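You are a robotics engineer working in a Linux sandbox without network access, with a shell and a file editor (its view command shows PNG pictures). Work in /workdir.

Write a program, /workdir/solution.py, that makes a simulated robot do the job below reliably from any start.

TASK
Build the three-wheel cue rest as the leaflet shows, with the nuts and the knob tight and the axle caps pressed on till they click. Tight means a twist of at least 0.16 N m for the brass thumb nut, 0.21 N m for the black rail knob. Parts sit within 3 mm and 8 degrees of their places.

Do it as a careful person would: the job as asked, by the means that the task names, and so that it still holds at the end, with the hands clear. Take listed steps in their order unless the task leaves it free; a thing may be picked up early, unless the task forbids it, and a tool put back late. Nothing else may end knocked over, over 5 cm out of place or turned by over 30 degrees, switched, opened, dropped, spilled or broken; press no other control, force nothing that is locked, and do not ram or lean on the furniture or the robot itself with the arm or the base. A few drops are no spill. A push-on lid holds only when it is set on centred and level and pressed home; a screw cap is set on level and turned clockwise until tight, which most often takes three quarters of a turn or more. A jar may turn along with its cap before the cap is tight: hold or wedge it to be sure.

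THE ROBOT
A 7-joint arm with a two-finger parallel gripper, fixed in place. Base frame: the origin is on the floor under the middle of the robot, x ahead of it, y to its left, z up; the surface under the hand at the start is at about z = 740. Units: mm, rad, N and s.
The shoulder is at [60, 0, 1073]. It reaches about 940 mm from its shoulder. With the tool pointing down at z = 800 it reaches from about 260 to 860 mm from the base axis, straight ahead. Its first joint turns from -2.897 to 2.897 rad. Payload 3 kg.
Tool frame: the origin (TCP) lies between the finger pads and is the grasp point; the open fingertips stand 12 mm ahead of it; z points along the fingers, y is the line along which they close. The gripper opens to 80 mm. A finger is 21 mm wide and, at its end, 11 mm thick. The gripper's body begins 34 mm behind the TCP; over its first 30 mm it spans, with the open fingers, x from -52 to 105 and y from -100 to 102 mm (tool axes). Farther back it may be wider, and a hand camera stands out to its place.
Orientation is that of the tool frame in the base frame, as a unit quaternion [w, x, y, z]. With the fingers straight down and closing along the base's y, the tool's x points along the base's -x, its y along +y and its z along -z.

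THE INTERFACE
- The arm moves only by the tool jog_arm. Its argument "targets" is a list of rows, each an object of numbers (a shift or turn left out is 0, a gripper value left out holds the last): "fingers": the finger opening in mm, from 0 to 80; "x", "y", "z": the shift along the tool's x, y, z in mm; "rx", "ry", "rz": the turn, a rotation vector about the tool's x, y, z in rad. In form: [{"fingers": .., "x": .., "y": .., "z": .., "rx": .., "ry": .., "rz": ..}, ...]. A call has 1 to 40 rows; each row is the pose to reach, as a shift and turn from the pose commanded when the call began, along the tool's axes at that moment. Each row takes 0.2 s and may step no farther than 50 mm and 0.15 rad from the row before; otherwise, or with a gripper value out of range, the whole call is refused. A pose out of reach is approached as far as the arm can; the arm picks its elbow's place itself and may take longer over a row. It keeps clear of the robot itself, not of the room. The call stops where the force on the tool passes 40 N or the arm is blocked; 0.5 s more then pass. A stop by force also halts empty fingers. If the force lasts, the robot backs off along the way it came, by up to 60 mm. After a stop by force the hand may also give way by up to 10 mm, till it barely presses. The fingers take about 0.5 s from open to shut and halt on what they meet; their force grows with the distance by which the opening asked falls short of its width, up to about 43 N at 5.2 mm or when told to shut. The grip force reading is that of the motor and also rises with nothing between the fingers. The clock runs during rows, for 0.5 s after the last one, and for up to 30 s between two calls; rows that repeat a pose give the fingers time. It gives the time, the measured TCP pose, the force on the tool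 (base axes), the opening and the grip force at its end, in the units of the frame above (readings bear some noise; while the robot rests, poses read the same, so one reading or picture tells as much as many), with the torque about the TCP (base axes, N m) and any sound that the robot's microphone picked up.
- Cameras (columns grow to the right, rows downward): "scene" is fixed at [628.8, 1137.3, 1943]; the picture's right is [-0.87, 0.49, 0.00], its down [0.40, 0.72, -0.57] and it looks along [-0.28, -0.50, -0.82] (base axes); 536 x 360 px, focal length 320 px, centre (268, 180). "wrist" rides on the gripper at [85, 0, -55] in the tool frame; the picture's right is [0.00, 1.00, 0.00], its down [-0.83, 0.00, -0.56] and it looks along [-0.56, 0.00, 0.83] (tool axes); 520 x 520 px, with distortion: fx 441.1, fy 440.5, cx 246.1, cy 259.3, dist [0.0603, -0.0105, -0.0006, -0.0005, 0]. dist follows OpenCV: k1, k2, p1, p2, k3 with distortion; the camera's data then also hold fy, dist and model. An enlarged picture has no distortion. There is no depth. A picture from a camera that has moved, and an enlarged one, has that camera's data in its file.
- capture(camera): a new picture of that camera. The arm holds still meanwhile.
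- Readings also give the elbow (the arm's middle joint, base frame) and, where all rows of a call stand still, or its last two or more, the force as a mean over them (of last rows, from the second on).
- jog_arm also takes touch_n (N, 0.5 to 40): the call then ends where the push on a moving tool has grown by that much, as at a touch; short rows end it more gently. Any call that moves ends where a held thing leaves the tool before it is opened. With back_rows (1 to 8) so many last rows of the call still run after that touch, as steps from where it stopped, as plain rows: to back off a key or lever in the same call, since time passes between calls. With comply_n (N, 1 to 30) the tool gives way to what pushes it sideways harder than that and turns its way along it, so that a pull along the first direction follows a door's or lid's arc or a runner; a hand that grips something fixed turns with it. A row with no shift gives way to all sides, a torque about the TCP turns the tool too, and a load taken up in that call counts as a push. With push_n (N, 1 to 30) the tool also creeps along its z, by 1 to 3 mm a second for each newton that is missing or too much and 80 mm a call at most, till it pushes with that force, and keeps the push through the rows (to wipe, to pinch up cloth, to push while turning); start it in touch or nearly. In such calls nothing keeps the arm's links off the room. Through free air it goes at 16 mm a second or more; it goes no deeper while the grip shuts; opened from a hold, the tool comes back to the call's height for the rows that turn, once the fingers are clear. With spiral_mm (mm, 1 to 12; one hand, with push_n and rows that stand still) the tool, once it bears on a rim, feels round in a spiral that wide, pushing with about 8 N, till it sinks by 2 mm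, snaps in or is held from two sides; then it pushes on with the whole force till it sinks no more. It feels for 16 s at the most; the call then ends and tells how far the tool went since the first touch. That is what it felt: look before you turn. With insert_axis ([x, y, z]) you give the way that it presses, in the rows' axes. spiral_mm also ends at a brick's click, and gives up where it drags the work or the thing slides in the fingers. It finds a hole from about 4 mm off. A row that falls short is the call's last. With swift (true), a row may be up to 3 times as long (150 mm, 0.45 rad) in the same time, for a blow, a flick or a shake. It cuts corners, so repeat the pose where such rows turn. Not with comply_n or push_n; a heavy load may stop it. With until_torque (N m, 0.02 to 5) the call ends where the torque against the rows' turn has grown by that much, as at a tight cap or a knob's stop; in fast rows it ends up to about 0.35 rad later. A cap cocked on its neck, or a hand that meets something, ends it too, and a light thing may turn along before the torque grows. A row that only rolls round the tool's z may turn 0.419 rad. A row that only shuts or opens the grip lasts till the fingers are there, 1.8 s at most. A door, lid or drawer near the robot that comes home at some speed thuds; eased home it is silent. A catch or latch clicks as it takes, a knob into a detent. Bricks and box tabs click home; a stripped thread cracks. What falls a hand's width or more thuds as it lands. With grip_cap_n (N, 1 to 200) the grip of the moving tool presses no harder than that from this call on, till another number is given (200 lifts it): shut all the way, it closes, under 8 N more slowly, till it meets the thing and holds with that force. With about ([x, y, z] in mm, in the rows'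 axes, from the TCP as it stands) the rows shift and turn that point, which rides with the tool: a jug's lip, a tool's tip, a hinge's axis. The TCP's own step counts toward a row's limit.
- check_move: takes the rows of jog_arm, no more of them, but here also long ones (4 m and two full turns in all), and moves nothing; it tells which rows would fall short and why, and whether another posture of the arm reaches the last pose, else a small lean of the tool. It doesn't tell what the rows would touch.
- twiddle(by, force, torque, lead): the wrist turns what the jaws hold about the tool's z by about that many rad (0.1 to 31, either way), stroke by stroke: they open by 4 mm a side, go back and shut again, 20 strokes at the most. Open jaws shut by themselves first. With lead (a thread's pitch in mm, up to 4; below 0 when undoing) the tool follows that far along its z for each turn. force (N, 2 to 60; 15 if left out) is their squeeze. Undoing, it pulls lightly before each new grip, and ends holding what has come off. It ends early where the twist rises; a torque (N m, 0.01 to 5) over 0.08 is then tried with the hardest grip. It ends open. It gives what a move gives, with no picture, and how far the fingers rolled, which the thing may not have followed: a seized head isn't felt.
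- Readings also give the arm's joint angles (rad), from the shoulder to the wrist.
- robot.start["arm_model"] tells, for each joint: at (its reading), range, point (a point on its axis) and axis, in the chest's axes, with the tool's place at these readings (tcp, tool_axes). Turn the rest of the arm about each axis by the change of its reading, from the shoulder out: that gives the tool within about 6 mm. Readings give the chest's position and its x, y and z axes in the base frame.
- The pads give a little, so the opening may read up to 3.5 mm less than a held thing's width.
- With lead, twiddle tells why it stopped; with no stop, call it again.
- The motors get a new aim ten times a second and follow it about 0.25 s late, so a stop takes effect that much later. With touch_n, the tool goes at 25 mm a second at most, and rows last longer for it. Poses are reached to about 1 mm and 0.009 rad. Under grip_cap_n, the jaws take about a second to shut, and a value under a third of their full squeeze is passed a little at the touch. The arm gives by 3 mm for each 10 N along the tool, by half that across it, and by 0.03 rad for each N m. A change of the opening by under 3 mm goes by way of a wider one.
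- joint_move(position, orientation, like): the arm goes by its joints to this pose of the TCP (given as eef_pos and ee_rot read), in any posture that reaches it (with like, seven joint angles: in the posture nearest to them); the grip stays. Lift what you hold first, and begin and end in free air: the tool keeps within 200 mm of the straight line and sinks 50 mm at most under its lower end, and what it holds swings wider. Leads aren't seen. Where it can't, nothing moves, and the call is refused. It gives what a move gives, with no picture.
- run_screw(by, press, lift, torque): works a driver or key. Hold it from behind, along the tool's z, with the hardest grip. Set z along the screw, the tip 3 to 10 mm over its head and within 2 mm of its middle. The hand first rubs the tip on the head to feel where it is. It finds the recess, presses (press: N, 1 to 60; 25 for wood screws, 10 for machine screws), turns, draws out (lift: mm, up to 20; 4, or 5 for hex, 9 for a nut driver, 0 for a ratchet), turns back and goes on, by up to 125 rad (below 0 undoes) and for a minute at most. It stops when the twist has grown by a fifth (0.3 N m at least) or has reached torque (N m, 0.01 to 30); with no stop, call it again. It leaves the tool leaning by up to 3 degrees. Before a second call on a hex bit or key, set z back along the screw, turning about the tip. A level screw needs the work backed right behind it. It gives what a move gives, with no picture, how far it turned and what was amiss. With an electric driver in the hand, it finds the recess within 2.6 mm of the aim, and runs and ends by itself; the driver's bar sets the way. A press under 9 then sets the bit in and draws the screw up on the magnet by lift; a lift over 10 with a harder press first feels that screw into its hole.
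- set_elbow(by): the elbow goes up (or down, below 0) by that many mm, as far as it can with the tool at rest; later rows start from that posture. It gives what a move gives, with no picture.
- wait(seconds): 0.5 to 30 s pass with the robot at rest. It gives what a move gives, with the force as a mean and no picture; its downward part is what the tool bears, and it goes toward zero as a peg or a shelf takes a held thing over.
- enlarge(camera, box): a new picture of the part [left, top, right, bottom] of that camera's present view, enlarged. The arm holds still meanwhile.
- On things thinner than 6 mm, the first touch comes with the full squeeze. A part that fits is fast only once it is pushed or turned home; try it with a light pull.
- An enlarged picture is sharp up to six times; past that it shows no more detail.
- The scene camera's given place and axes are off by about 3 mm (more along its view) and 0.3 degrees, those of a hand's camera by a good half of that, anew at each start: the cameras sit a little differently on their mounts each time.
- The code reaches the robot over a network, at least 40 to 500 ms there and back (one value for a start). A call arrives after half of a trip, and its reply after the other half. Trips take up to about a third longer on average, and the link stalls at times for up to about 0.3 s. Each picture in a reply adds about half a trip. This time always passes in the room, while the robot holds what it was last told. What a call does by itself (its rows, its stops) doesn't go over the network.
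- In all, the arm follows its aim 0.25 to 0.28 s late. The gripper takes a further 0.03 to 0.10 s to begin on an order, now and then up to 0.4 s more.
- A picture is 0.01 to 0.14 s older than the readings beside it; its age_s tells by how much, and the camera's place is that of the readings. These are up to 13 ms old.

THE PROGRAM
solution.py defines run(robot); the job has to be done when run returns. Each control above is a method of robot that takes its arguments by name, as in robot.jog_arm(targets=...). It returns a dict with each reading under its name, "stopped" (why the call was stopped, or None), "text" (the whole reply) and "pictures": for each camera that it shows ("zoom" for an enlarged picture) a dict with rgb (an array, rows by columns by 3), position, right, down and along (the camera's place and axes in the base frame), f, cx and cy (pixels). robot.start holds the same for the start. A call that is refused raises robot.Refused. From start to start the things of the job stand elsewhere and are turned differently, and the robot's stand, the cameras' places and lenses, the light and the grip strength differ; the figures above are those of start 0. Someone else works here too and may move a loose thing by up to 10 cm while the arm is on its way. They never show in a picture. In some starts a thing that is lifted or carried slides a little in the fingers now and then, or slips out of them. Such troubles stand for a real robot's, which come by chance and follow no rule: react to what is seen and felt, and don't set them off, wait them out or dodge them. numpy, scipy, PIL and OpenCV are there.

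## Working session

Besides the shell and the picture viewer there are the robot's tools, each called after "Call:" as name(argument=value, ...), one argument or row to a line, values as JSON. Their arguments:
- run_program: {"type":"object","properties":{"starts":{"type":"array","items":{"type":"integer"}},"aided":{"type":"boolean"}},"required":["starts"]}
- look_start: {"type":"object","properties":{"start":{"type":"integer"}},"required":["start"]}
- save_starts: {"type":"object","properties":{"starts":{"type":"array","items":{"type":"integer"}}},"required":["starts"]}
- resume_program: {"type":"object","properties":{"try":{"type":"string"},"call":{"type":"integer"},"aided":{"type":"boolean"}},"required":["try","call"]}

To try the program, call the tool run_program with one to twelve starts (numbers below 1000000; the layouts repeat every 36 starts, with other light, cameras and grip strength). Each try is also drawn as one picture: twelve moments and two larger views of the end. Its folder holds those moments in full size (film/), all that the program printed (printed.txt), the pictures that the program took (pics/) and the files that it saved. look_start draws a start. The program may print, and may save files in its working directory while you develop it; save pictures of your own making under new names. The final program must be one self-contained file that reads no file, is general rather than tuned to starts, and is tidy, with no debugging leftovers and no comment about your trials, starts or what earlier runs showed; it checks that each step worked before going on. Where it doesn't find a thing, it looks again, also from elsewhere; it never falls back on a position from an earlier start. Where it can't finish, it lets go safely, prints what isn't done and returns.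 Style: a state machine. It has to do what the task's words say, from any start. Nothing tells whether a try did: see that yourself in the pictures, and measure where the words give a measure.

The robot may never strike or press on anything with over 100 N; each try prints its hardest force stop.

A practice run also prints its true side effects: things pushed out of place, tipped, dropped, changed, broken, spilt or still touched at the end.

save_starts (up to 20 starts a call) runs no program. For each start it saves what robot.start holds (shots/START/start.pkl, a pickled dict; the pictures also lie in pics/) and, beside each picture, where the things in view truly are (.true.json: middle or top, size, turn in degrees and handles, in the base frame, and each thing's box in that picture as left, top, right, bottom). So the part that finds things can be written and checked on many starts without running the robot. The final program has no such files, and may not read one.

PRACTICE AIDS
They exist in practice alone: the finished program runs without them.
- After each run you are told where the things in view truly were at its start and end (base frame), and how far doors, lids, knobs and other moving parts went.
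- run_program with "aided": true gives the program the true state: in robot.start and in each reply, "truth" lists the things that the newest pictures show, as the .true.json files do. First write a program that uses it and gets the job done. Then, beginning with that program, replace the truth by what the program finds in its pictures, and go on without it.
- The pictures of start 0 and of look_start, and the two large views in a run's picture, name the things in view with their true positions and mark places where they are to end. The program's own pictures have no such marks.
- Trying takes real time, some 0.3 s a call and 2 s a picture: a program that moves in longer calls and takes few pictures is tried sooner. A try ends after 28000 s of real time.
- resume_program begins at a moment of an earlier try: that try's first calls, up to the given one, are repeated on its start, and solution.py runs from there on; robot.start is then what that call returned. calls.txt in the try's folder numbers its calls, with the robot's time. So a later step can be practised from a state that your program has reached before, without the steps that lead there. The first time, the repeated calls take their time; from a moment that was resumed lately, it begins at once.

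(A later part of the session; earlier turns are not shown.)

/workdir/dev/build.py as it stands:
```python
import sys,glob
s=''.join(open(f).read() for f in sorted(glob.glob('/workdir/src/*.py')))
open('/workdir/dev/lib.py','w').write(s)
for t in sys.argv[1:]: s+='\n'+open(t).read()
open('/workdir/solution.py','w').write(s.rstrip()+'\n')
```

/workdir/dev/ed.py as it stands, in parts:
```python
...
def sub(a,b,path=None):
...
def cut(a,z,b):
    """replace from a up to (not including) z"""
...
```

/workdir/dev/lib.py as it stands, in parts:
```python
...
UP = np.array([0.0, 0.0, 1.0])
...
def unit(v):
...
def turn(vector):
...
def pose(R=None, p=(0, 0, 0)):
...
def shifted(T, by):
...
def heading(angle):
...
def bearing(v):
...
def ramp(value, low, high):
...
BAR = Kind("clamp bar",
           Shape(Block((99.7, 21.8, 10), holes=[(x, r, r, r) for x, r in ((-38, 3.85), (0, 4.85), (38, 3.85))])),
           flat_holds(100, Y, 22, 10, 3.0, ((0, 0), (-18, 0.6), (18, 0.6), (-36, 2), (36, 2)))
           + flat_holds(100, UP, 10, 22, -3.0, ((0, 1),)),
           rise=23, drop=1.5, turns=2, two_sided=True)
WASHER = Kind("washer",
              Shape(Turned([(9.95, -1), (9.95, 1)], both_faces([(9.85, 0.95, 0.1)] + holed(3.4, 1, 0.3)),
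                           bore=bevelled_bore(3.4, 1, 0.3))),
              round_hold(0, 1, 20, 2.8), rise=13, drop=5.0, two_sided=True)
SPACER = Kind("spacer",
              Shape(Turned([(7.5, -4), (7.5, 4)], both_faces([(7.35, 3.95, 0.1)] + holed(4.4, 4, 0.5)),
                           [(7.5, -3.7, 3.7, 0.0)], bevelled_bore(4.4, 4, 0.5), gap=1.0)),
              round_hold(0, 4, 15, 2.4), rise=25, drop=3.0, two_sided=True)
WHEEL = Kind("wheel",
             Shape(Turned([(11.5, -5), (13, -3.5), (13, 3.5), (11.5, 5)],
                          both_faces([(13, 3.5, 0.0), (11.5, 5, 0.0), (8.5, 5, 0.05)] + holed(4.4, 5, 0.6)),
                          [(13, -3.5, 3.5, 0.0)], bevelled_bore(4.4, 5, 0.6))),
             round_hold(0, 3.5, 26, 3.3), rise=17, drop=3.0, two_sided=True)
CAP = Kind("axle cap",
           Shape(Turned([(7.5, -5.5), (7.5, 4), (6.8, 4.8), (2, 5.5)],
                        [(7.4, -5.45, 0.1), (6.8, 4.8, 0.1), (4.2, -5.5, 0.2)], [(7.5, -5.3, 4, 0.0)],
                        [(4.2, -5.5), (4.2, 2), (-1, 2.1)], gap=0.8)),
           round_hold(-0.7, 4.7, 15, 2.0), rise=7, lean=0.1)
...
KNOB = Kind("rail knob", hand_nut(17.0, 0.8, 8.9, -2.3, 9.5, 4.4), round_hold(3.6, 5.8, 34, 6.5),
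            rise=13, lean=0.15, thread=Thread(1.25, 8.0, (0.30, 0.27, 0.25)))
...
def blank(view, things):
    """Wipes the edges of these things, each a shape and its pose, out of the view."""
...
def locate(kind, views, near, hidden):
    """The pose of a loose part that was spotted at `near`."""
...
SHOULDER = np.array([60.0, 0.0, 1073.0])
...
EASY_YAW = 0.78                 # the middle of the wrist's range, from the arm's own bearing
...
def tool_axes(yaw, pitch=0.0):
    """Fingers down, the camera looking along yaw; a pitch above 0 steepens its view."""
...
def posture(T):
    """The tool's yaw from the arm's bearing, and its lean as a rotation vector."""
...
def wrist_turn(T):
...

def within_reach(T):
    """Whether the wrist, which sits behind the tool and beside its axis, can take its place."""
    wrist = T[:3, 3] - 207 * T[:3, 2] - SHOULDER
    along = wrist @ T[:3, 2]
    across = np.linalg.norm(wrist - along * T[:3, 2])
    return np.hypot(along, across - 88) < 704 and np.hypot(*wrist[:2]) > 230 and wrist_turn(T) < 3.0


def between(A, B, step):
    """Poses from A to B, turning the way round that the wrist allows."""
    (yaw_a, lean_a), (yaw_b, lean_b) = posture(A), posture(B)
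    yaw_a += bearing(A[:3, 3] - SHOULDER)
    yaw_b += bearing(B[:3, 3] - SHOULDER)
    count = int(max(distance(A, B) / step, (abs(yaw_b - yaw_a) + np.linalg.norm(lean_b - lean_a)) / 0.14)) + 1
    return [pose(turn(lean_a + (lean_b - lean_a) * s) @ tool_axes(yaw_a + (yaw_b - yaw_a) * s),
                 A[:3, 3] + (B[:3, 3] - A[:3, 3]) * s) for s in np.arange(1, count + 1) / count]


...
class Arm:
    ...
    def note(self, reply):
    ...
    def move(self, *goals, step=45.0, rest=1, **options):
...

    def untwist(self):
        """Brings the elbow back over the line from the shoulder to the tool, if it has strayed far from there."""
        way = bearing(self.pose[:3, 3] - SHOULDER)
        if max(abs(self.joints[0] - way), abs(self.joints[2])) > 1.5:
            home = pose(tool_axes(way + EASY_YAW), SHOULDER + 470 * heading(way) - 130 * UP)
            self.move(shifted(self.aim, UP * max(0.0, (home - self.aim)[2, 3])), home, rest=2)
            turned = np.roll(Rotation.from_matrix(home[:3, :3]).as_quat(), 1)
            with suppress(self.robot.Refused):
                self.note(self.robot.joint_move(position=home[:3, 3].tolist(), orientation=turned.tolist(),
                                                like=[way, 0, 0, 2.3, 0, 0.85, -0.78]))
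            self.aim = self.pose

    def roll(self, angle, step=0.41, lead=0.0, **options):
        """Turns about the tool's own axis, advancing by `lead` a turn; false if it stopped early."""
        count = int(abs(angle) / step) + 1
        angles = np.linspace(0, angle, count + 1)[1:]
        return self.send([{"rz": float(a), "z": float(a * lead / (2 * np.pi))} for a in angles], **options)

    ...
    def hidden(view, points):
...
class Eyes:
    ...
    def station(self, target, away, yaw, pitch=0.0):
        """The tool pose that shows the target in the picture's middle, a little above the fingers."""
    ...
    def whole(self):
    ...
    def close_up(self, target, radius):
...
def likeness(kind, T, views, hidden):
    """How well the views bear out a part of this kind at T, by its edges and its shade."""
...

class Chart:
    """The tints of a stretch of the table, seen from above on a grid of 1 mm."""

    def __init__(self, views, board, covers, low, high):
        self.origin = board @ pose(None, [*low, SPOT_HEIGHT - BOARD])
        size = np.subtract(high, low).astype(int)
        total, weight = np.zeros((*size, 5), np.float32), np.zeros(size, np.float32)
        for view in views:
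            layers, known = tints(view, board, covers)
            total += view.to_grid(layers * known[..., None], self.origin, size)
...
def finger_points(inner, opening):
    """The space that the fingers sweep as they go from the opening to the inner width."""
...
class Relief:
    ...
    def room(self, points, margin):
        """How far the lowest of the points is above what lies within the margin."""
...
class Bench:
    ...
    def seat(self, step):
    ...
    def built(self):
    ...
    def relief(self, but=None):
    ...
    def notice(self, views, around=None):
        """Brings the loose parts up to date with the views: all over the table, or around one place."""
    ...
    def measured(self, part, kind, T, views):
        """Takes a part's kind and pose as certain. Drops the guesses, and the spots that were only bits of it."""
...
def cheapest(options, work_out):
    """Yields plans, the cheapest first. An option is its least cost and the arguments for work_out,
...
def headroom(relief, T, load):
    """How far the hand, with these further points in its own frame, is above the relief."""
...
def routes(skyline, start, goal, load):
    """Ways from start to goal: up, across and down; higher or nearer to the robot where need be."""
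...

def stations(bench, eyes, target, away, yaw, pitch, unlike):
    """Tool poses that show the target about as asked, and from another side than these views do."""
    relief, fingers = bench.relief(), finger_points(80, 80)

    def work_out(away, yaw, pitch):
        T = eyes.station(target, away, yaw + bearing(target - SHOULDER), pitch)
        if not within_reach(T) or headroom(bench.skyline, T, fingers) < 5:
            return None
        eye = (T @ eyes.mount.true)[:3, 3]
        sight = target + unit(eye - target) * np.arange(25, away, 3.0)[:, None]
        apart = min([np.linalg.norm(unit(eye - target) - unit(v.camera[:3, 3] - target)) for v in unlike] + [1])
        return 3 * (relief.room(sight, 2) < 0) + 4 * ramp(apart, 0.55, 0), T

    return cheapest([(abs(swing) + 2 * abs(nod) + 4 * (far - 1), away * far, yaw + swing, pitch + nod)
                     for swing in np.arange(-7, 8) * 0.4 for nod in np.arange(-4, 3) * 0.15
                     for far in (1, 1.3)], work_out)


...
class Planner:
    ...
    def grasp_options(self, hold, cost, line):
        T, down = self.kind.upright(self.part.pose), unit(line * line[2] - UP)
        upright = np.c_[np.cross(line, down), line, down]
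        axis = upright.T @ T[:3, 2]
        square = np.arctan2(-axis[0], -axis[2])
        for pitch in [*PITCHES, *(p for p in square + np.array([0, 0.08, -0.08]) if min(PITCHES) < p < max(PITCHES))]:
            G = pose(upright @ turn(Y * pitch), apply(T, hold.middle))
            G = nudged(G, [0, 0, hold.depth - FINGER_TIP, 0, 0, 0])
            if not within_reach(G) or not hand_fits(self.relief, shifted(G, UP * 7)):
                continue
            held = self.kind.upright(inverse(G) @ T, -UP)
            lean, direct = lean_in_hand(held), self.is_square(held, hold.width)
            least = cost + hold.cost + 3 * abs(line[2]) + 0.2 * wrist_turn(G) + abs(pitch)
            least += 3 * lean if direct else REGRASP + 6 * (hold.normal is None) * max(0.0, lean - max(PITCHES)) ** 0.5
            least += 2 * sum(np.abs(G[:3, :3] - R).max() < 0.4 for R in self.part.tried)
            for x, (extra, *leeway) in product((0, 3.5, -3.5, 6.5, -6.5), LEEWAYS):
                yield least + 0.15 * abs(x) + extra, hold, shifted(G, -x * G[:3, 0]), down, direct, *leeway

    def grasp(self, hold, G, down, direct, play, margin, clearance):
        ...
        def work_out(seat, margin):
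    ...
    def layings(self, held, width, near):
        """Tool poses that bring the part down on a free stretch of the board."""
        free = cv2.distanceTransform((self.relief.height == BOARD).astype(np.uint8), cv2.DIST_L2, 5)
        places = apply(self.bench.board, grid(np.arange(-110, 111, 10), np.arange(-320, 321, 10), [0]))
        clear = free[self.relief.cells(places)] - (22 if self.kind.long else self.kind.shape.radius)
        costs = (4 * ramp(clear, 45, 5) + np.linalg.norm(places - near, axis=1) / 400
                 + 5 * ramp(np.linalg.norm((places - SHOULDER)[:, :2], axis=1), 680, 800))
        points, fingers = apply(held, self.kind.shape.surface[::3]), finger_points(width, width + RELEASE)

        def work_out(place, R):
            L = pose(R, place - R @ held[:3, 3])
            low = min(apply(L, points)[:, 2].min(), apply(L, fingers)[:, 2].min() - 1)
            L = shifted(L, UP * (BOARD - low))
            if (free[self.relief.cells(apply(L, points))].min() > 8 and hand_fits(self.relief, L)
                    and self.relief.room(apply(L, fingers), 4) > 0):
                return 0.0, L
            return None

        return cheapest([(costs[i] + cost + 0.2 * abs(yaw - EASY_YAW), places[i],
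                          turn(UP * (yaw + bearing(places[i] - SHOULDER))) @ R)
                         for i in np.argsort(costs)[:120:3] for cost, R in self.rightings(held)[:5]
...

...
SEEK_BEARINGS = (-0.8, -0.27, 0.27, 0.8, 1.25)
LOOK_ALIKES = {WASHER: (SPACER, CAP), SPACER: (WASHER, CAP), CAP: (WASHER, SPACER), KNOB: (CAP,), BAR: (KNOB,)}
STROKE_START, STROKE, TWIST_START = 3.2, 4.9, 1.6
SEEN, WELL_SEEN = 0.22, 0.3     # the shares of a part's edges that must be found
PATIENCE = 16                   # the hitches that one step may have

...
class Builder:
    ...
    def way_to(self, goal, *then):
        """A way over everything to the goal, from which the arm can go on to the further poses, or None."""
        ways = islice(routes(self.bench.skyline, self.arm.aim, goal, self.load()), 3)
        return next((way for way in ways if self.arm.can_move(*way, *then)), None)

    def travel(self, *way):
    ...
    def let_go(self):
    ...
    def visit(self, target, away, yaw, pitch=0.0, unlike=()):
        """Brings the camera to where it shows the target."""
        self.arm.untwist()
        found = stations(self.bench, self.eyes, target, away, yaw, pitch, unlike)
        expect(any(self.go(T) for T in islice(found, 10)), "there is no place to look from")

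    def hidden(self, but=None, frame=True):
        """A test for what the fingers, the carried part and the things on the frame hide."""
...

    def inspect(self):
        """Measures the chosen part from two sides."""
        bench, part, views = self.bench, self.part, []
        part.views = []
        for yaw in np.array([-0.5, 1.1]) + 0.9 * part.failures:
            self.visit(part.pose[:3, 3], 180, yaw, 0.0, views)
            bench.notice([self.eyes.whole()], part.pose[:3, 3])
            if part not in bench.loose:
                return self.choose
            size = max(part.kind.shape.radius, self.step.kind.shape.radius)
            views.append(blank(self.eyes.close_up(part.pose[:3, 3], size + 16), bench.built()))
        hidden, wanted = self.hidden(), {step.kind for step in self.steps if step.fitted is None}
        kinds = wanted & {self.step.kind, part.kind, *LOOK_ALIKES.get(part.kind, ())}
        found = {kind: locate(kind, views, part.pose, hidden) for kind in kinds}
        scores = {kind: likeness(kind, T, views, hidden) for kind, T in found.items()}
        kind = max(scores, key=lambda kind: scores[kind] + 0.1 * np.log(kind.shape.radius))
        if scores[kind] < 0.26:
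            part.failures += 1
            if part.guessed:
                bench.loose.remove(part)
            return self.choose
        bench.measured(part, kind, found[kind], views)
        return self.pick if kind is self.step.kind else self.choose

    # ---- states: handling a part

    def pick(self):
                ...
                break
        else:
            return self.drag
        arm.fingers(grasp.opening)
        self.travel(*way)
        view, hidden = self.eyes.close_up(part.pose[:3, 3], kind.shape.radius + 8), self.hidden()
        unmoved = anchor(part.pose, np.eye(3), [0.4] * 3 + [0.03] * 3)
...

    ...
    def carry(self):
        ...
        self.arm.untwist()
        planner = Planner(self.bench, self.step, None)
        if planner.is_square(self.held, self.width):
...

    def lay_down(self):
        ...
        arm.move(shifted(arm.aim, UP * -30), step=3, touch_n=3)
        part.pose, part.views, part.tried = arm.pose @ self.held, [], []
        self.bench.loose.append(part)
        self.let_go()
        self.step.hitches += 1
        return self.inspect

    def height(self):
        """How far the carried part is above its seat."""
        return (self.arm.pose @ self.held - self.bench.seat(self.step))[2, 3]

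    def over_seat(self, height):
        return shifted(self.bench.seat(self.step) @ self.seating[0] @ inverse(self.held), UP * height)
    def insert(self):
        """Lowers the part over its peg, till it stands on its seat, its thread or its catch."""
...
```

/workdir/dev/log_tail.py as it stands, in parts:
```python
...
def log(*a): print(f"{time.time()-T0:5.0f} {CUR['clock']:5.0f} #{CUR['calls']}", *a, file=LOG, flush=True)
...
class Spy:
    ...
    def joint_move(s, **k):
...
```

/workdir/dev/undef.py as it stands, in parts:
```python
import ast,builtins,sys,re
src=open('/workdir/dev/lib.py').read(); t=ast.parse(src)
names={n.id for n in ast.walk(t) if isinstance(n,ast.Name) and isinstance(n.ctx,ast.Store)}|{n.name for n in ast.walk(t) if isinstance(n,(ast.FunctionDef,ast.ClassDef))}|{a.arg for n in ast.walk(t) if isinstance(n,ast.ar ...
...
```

```bash
cd /workdir && export OMP_NUM_THREADS=1 OPENBLAS_NUM_THREADS=1 && cat > tmp/p.py <<'E'
import sys; sys.path.insert(0,'/workdir/dev')
from ed import *
cut('def within_reach(T):','def between(','''def wrist_bend(T):
    """The angle from the forearm down to the tool, with the elbow up. Near zero the wrist may flip over."""
    axis, out = T[:3, 2], unit((T[:3, 3] - SHOULDER) * [1, 1, 0])
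    wrist = T[:3, 3] - 207 * axis - 88 * unit(out - axis * (out @ axis)) - SHOULDER
    span = np.linalg.norm(wrist)
    forearm = np.arccos(min(1.0, (span ** 2 + 393 ** 2 - 327 ** 2) / (2 * span * 393))) + 0.21
    return np.arctan2(-axis[2], axis @ out) - forearm + np.arcsin(wrist[2] / span)


def strain(T):
    """The cost of an awkward posture."""
    return 0.2 * wrist_turn(T) + 3 * ramp(wrist_bend(T), 0.3, -0.1)


def within_reach(T):
    """Whether the wrist, which sits behind the tool and beside its axis, can take its place."""
    wrist = T[:3, 3] - 207 * T[:3, 2] - SHOULDER
    along = wrist @ T[:3, 2]
    across = np.linalg.norm(wrist - along * T[:3, 2])
    return (np.hypot(along, across - 88) < 704 and np.hypot(*wrist[:2]) > 230
            and wrist_turn(T) < 3.0 and wrist_bend(T) > -0.45)


''')
cut('    def untwist(self):','    def roll(','''    def is_twisted(self):
        """Whether the elbow has strayed far from the line to the tool, or the wrist has flipped over."""
        turned, _, swung, _, rolled, bent, _ = self.joints
        return max(abs(turned - bearing(self.pose[:3, 3] - SHOULDER)), abs(swung), abs(rolled)) > 1.5 or bent < -0.1

    def untwist(self):
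        """Goes up into free air, and takes the plain posture there."""
        way = bearing(self.pose[:3, 3] - SHOULDER)
        home = pose(tool_axes(way + EASY_YAW), SHOULDER + 470 * heading(way) - 130 * UP)
        for _ in range(4):
            if self.move(shifted(self.aim, UP * max(0.0, (home - self.aim)[2, 3])), home, rest=2):
                break
        turned = np.roll(Rotation.from_matrix(home[:3, :3]).as_quat(), 1)
        with suppress(self.robot.Refused):
            self.note(self.robot.joint_move(position=home[:3, 3].tolist(), orientation=turned.tolist(),
                                            like=[way, 0, 0, 2.3, 0, 0.85, -0.78]))
        self.aim = self.pose

''')
cut('def stations(','    def work_out(away','''def stations(relief, skyline, eyes, target, away, yaw, pitch, unlike):
    """Tool poses that show the target about as asked, and from another side than these views do."""
    fingers = finger_points(80, 80)

''')
sub("headroom(bench.skyline, T, fingers) < 5","headroom(skyline, T, fingers) < 5")
sub("return 3 * (relief.room(sight, 2) < 0) + 4 * ramp(apart, 0.55, 0), T","return 3 * (relief.room(sight, 2) < 0) + 4 * ramp(apart, 0.55, 0) + strain(T), T")
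sub("3 * abs(line[2]) + 0.2 * wrist_turn(G) + abs(pitch)","3 * abs(line[2]) + strain(G) + abs(pitch)")
sub('''                return 0.0, L
''','''                return strain(L), L
''')
sub('''cheapest([(costs[i] + cost + 0.2 * abs(yaw - EASY_YAW), places[i],
                          turn(UP * (yaw + bearing(places[i] - SHOULDER))) @ R)''','''cheapest([(costs[i] + cost, places[i], turn(UP * (yaw + bearing(places[i] - SHOULDER))) @ R)''')
sub('''            return 6 * (1 - 2 * len(poses) / (len(track) + 1)) + 0.3 * max(0.0, D[2, 3] - T[2, 3] - 22) \\
                + 0.1 * wrist_turn(D), poses
''','''            left = 1 - 2 * len(poses) / (len(track) + 1)
            return 6 * left + 0.3 * max(0.0, D[2, 3] - T[2, 3] - 22) + strain(D) / 2, poses
''')
sub('''        ways = islice(routes(''','''        if self.arm.is_twisted():
            self.arm.untwist()
        ways = islice(routes(''')
sub('''        self.arm.untwist()
        found = stations(self.bench, self.eyes, target, away, yaw, pitch, unlike)
''','''        bench = self.bench
        found = stations(bench.relief(but=self.part), bench.skyline, self.eyes, target, away, yaw, pitch, unlike)
''')
sub('''            arm.untwist()
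            arm.move(eyes.station(target, 500''','''            if arm.is_twisted():
                arm.untwist()
            arm.move(eyes.station(target, 500''')
sub('''        self.arm.untwist()
        planner = Planner''','''        planner = Planner''')
sub('''        self.let_go()
        if dropped:
            self.lost_at = arm.pose[:3, 3]
            if np.linalg.norm((self.lost_at - self.bench.seat(self.step)[:3, 3])[:2]) < 45:
                return self.check
        return self.choose
''','''        self.let_go()
        if dropped:
            self.lost_at = arm.pose[:3, 3]
            if np.linalg.norm((self.lost_at - self.bench.seat(self.step)[:3, 3])[:2]) < 45:
                return self.check
        if self.step.hitches > 2:
            arm.untwist()
        return self.choose
''')
cut('    def inspect(self):','    # ---- states: handling','''    def inspect(self):
        """Measures the chosen part from two sides, or from three if it is hard to make out."""
        bench, part, views = self.bench, self.part, []
        part.views, wanted = [], {step.kind for step in self.steps if step.fitted is None}
        for yaw in np.array([-0.5, 1.1, 2.7]) + 0.9 * part.failures:
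            self.visit(part.pose[:3, 3], 180, yaw, 0.0, views)
            bench.notice([self.eyes.whole()], part.pose[:3, 3])
            if part not in bench.loose:
                return self.choose
            size = max(part.kind.shape.radius, self.step.kind.shape.radius)
            views.append(blank(self.eyes.close_up(part.pose[:3, 3], size + 16), bench.built()))
            if len(views) > 1:
                kinds = {self.step.kind, *part.votes, *LOOK_ALIKES.get(part.kind, ())}
                kinds |= {kind for kind in wanted if len(views) > 2 and not kind.long}
                kind, T, score = identify(kinds & wanted, views, part.pose, self.hidden())
                if not SEEN < score < CERTAIN:
                    break
        if score < WELL_SEEN:
            part.failures += 1
            if part.guessed:
                bench.loose.remove(part)
            return self.choose
        bench.measured(part, kind, T, views)
        return self.pick if kind is self.step.kind else self.choose

''')
sub('''SEEN, WELL_SEEN = 0.22, 0.3     # the shares of a part's edges that must be found
PATIENCE = 16                   # the hitches that one step may have''','''SEEN, WELL_SEEN, CERTAIN = 0.22, 0.3, 0.42      # by the share of a part's edges that is found
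PATIENCE = 16                                   # the hitches that one step may have''')
sub('''LOOK_ALIKES = {WASHER: (SPACER, CAP), SPACER: (WASHER, CAP), CAP: (WASHER, SPACER), KNOB: (CAP,), BAR: (KNOB,)}''',
'''LOOK_ALIKES = {WASHER: (SPACER, CAP), SPACER: (WASHER, CAP), CAP: (WASHER, SPACER), WHEEL: (SPACER, WASHER),
               KNOB: (CAP,), BAR: (KNOB,)}''')
sub('''class Chart:
''','''def identify(kinds, views, near, hidden):
    """Which of these kinds of part the views show near this pose: the kind, its pose and its likeness."""
    poses = {kind: locate(kind, views, near, hidden) for kind in kinds}
    return max(((kind, T, likeness(kind, T, views, hidden)) for kind, T in poses.items()),
               key=lambda found: found[2] + 0.1 * np.log(found[0].shape.radius))


class Chart:
''')
sub('''        arm.fingers(grasp.opening)
        self.travel(*way)
''','''        part.failures += 1
        arm.fingers(grasp.opening)
        self.travel(*way)
''')
sub("part.pose, part.views, part.tried = arm.pose @ self.held, [], []","part.pose, part.views, part.tried, part.failures = arm.pose @ self.held, [], [], 0")
E
python3 tmp/p.py && python3 dev/build.py && python3 dev/undef.py; cat dev/t_plan.py
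```

```text
undefined set()
unused {'_'}
unused attrs set()
self undefined set()
long [] lines 2104
import sys
sys.path.insert(0,'/workdir/dev')
from common import *
from multiprocessing import Pool
cv2.setNumThreads(1)
def scene(s):
    import os
    f=f'/workdir/tmp/scene{s}.pkl'
    P,m,tr,F,B=loaded(s); B,Lf,sv=pickle.load(open(f'/workdir/tmp/lay{s}.pkl','rb'))
    b=Bench(F,leaflet_steps()); b.lay_out(B,Lf); byname={k.name:k for k in KINDS.values()}
    b.loose=[Part(byname[k],T) for k,T in sv]
    if not os.path.exists(f):
        groups={}; out=[]
        for i,(l,p,t) in enumerate(P):
            if l[0]=='part' and P[i-1][0]==l: groups.setdefault(l[1:3],[]).append(p)
        for (name,c),ps in groups.items():
            k=KIND(name); part=min(b.loose,key=lambda p:np.linalg.norm(p.pose[:2,3]-c[:2])); vs=[mk(p,m) for p in ps]
            T=locate(k,vs,part.pose,behind([(FRAME,F)])); t=[t for t in tr if t['name']==name and tuple(t['centre'])==c][0]
            out.append((k.name,T,agreement(k.shape,T,vs,behind([(FRAME,F)])),t))
        pickle.dump(out,open(f,'wb'))
    return b,[(byname[k],T,ag,t) for k,T,ag,t in pickle.load(open(f,'rb'))]
def one(s):
    b,ms=scene(s); lines=[]
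    for step in b.steps:
        k=step.kind
        parts=sorted([p for p in b.loose if p.kind is k],key=lambda p:0)
        if not parts: step.fitted=inverse(b.frame)@b.seat(step); lines.append(f'{s} no {k.name}'); continue
        p=parts[0]; mm=[m for m in ms if m[0] is k and np.linalg.norm(m[1][:2,3]-p.pose[:2,3])<15]
        if mm: _,T,ag,t=mm[0]
        else:
            T=p.pose.copy(); T[2,3]=0; T[2,3]=b.ground.widened(3)[b.ground.cells(T[:3,3])]-k.bottom(T); ag=None; t={}
        b.measured(p,k,k.upright(T),[1]); t0=time.time(); pl=Planner(b,step,p); g=next(pl.grasps(),None); dt=time.time()-t0
        tl=np.degrees(slant(p.pose[:3,2]))
        if g is None: lines.append(f'{s} {k.name} NO GRASP tilt {tl:.0f} {dt:.1f}s at {apply(inverse(b.board),T[:3,3])}')
        else:
            direct=pl.can_mount(g.held,g.width); odd=not direct or g.opening-g.width<12 or slant(-g.tool[:3,2])>.1 or dt>2 or abs(tl-min(t.get('tilt',0),180-t.get('tilt',0) if k.two_sided else 180))>4
            x=''
            if not direct:
                L=next(pl.layings(g.held,g.width,T[:3,3]),None)
                x='NO LAYING' if L is None else f'lay tilt {np.degrees(slant(k.upright(L@g.held)[:3,2])):.0f} fall {k.bottom(L@g.held)-BOARD:.1f} at {apply(inverse(b.board),(L@g.held)[:3,3]).round()}'
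            else:
                seat,gap=next(pl.seatings(k.upright(g.held,-UP),g.width)); x=f'gap {gap:.1f}'
            if odd: lines.append(f"{s} {k.name} tilt {tl:.0f}/{t.get('tilt')} r {np.hypot(*(T[:2,3]-SHOULDER[:2])):.0f} direct {direct} w {g.width}+{g.opening-g.width} toollean {slant(-g.tool[:3,2]):.2f} elev {g.tool[2,1]:.2f} lean {lean_in_hand(k.upright(g.held,-UP)):.2f} H {g.held[:3,3].round(1)} {dt:.1f}s {x}")
        b.loose.remove(p); step.fitted=inverse(b.frame)@b.seat(step)
    return lines
if __name__=='__main__':
    for l in Pool(2).map(one,[int(a) for a in sys.argv[1:]] or sorted(DATA)): print(*l,sep='\n')
```

```bash
cd /workdir && export OMP_NUM_THREADS=1 OPENBLAS_NUM_THREADS=1 && (time python3 dev/t_plan.py) 2>&1 | grep -v "direct True.*toollean 0.[012]" | cut -c1-175; python3 dev/t_case.py 022_start41:840 022_start51:1166
```

```text
0 rail knob tilt 41/42 r 392 direct False w 34+12 toollean 0.00 elev 0.00 lean 0.72 H [-2.4 -0.   9. ] 0.3s lay tilt 2 fall 0.0 at [ -70. -160.   10.]
2 slide arm tilt 0/0 r 697 direct False w 8+12 toollean 0.00 elev -0.00 lean 0.00 H [-1.8 29.  28. ] 3.7s lay tilt 0 fall 0.0 at [-40. 280.   5.]
4 slide arm tilt 0/0 r 403 direct False w 8+12 toollean 0.15 elev -0.00 lean 0.15 H [-25.9  17.9  24.2] 2.1s lay tilt 0 fall -0.0 at [ 30. 240.   5.]
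5 slide arm tilt 0/0 r 832 direct False w 8+12 toollean 0.15 elev -0.00 lean 0.15 H [-18.   19.7  31. ] 0.5s lay tilt 0 fall -0.0 at [  70. -140.    5.]
5 slide arm tilt 30/30 r 832 direct False w 8+12 toollean 0.20 elev -0.13 lean 0.66 H [  6.5 -28.   28.5] 0.3s lay tilt 6 fall 0.0 at [  70. -140.    7.]
5 thumb nut tilt 55/55 r 768 direct False w 26+12 toollean 0.15 elev -0.00 lean 1.10 H [6.3 0.  6.9] 0.3s lay tilt 32 fall -0.0 at [  70. -140.   11.]
5 wheel tilt 38/38 r 459 direct False w 26+12 toollean 0.00 elev 0.00 lean 0.67 H [-3.5  0.  10.8] 0.5s lay tilt 4 fall 0.2 at [ -80. -290.    6.]
5 axle cap tilt 91/90 r 519 direct False w 15+6 toollean 0.75 elev -0.00 lean 0.83 H [-4.1  0.   9.7] 0.3s lay tilt 16 fall 3.3 at [ -80. -290.   11.]
6 axle cap tilt 180/180 r 808 direct False w 15+12 toollean 0.30 elev -0.00 lean 2.84 H [ 0.2  0.  10.8] 0.6s lay tilt 120 fall 0.7 at [  10. -170.    9.]
6 clamp bar NO GRASP tilt 0 0.2s at [155.982 214.985  -3.918]
7 clamp bar tilt 3/0 r 812 direct False w 22+12 toollean 0.18 elev -0.18 lean 0.24 H [-0.   0.  13.9] 0.6s lay tilt 5 fall 0.0 at [-30. 240.   6.]
8 thumb nut tilt 60/59 r 688 direct False w 26+6 toollean 0.00 elev -0.00 lean 1.04 H [ 2.7 -0.   9.9] 0.2s lay tilt 28 fall -0.0 at [  70. -130.   10.]
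8 wheel tilt 45/44 r 684 direct False w 26+12 toollean 0.30 elev -0.00 lean 0.48 H [-0.   0.   8.7] 0.2s lay tilt 10 fall 0.3 at [  80. -140.    7.]
8 clamp bar NO GRASP tilt 19 0.4s at [146.869  64.215   3.125]
9 spacer tilt 89/90 r 754 direct False w 15+8 toollean 0.75 elev -0.00 lean 0.80 H [-3.5 -0.   9.6] 0.7s lay tilt 28 fall 0.3 at [  80. -290.    8.]
11 slide arm tilt 0/0 r 582 direct False w 8+12 toollean 0.00 elev -0.00 lean 0.00 H [-25.4  14.1  28. ] 3.8s lay tilt 0 fall 0.0 at [-70. 240.   5.]
11 clamp bar NO GRASP tilt 0 0.3s at [118.375 284.706   5.755]
12 slide arm tilt 0/0 r 853 direct False w 8+12 toollean 0.45 elev -0.00 lean 0.45 H [ 16.2 -28.   22.5] 0.2s lay tilt 0 fall -0.0 at [ -40. -170.    5.]
12 clamp bar tilt 13/10 r 810 direct False w 22+8 toollean 0.15 elev -0.15 lean 0.37 H [35.9  0.   7.6] 0.9s lay tilt 5 fall 1.3 at [-70. 240.  10.]

real	1m45.583s
user	3m15.098s
sys	0m4.408s
022_start41:840 wheel at [-124. -288.  -10.] x 0.38 y 0.4 z 0.83
  grasp w 26 38 lean 0.30 held [ 0.683  0.    10.909] 1s
    lay ups [-0.01 -0.01  1.  ] lean 0.30
  grasp w 26 38 lean 0.30 held [-0.683  0.    10.909] 1s
    lay ups [-0.01 -0.01  1.  ] lean 0.30
  drag 3 [19.799  2.828 -0.014]
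022_start51:1166 rail knob at [  41. -376.   -4.] x -0.54 y 0.84 z -0.0
  grasp w 34 46 lean 0.75 held [2.637 0.    7.95 ] 0s
    lay ups [-0.146  0.226  0.963] lean 0.55
  grasp w 34 46 lean 0.55 held [-3.072  0.     7.378] 1s
    lay ups [-0.146  0.226  0.963] lean 0.75
  drag 3 [16.972 -5.653 -0.002]
```

```bash
cd /workdir && python3 dev/build.py dev/log_tail.py
```

```text
(no output)
```

Call:
run_program(
  starts=[20,21,22,23,24,25,87,77,75,42,45,40],
  aided=true,
)

```text
start 20: the simulator could not run this start; take another

start 21: the simulator could not run this start; take another

start 22: the simulator could not run this start; take another

start 23: the simulator could not run this start; take another

start 24: the simulator could not run this start; take another

start 25: the simulator could not run this start; take another

start 87: the simulator could not run this start; take another

start 77: the simulator could not run this start; take another

start 75: the simulator could not run this start; take another

start 42: the simulator could not run this start; take another

start 45: the simulator could not run this start; take another

start 40: the simulator could not run this start; take another
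```

```bash
cd /workdir && ls runs | tail -20 && ls -la solution.py && wc -l solution.py src/*
```

```text
022_start44
022_start47
022_start48
022_start49
022_start51
022_start52
022_start53
022_start55
023_start20
023_start21
023_start22
023_start23
023_start24
023_start25
023_start40
023_start42
023_start45
023_start75
023_start77
023_start87
-rw-r--r-- 1 agent agent 111105 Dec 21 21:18 solution.py
  2249 solution.py
   100 src/10_geometry.py
   114 src/20_shapes.py
   162 src/25_models.py
   184 src/30_view.py
   149 src/35_search.py
   172 src/50_arm.py
    78 src/55_eyes.py
   204 src/60_finding.py
   163 src/65_bench.py
   262 src/70_plans.py
   516 src/80_builder.py
  4353 total
```

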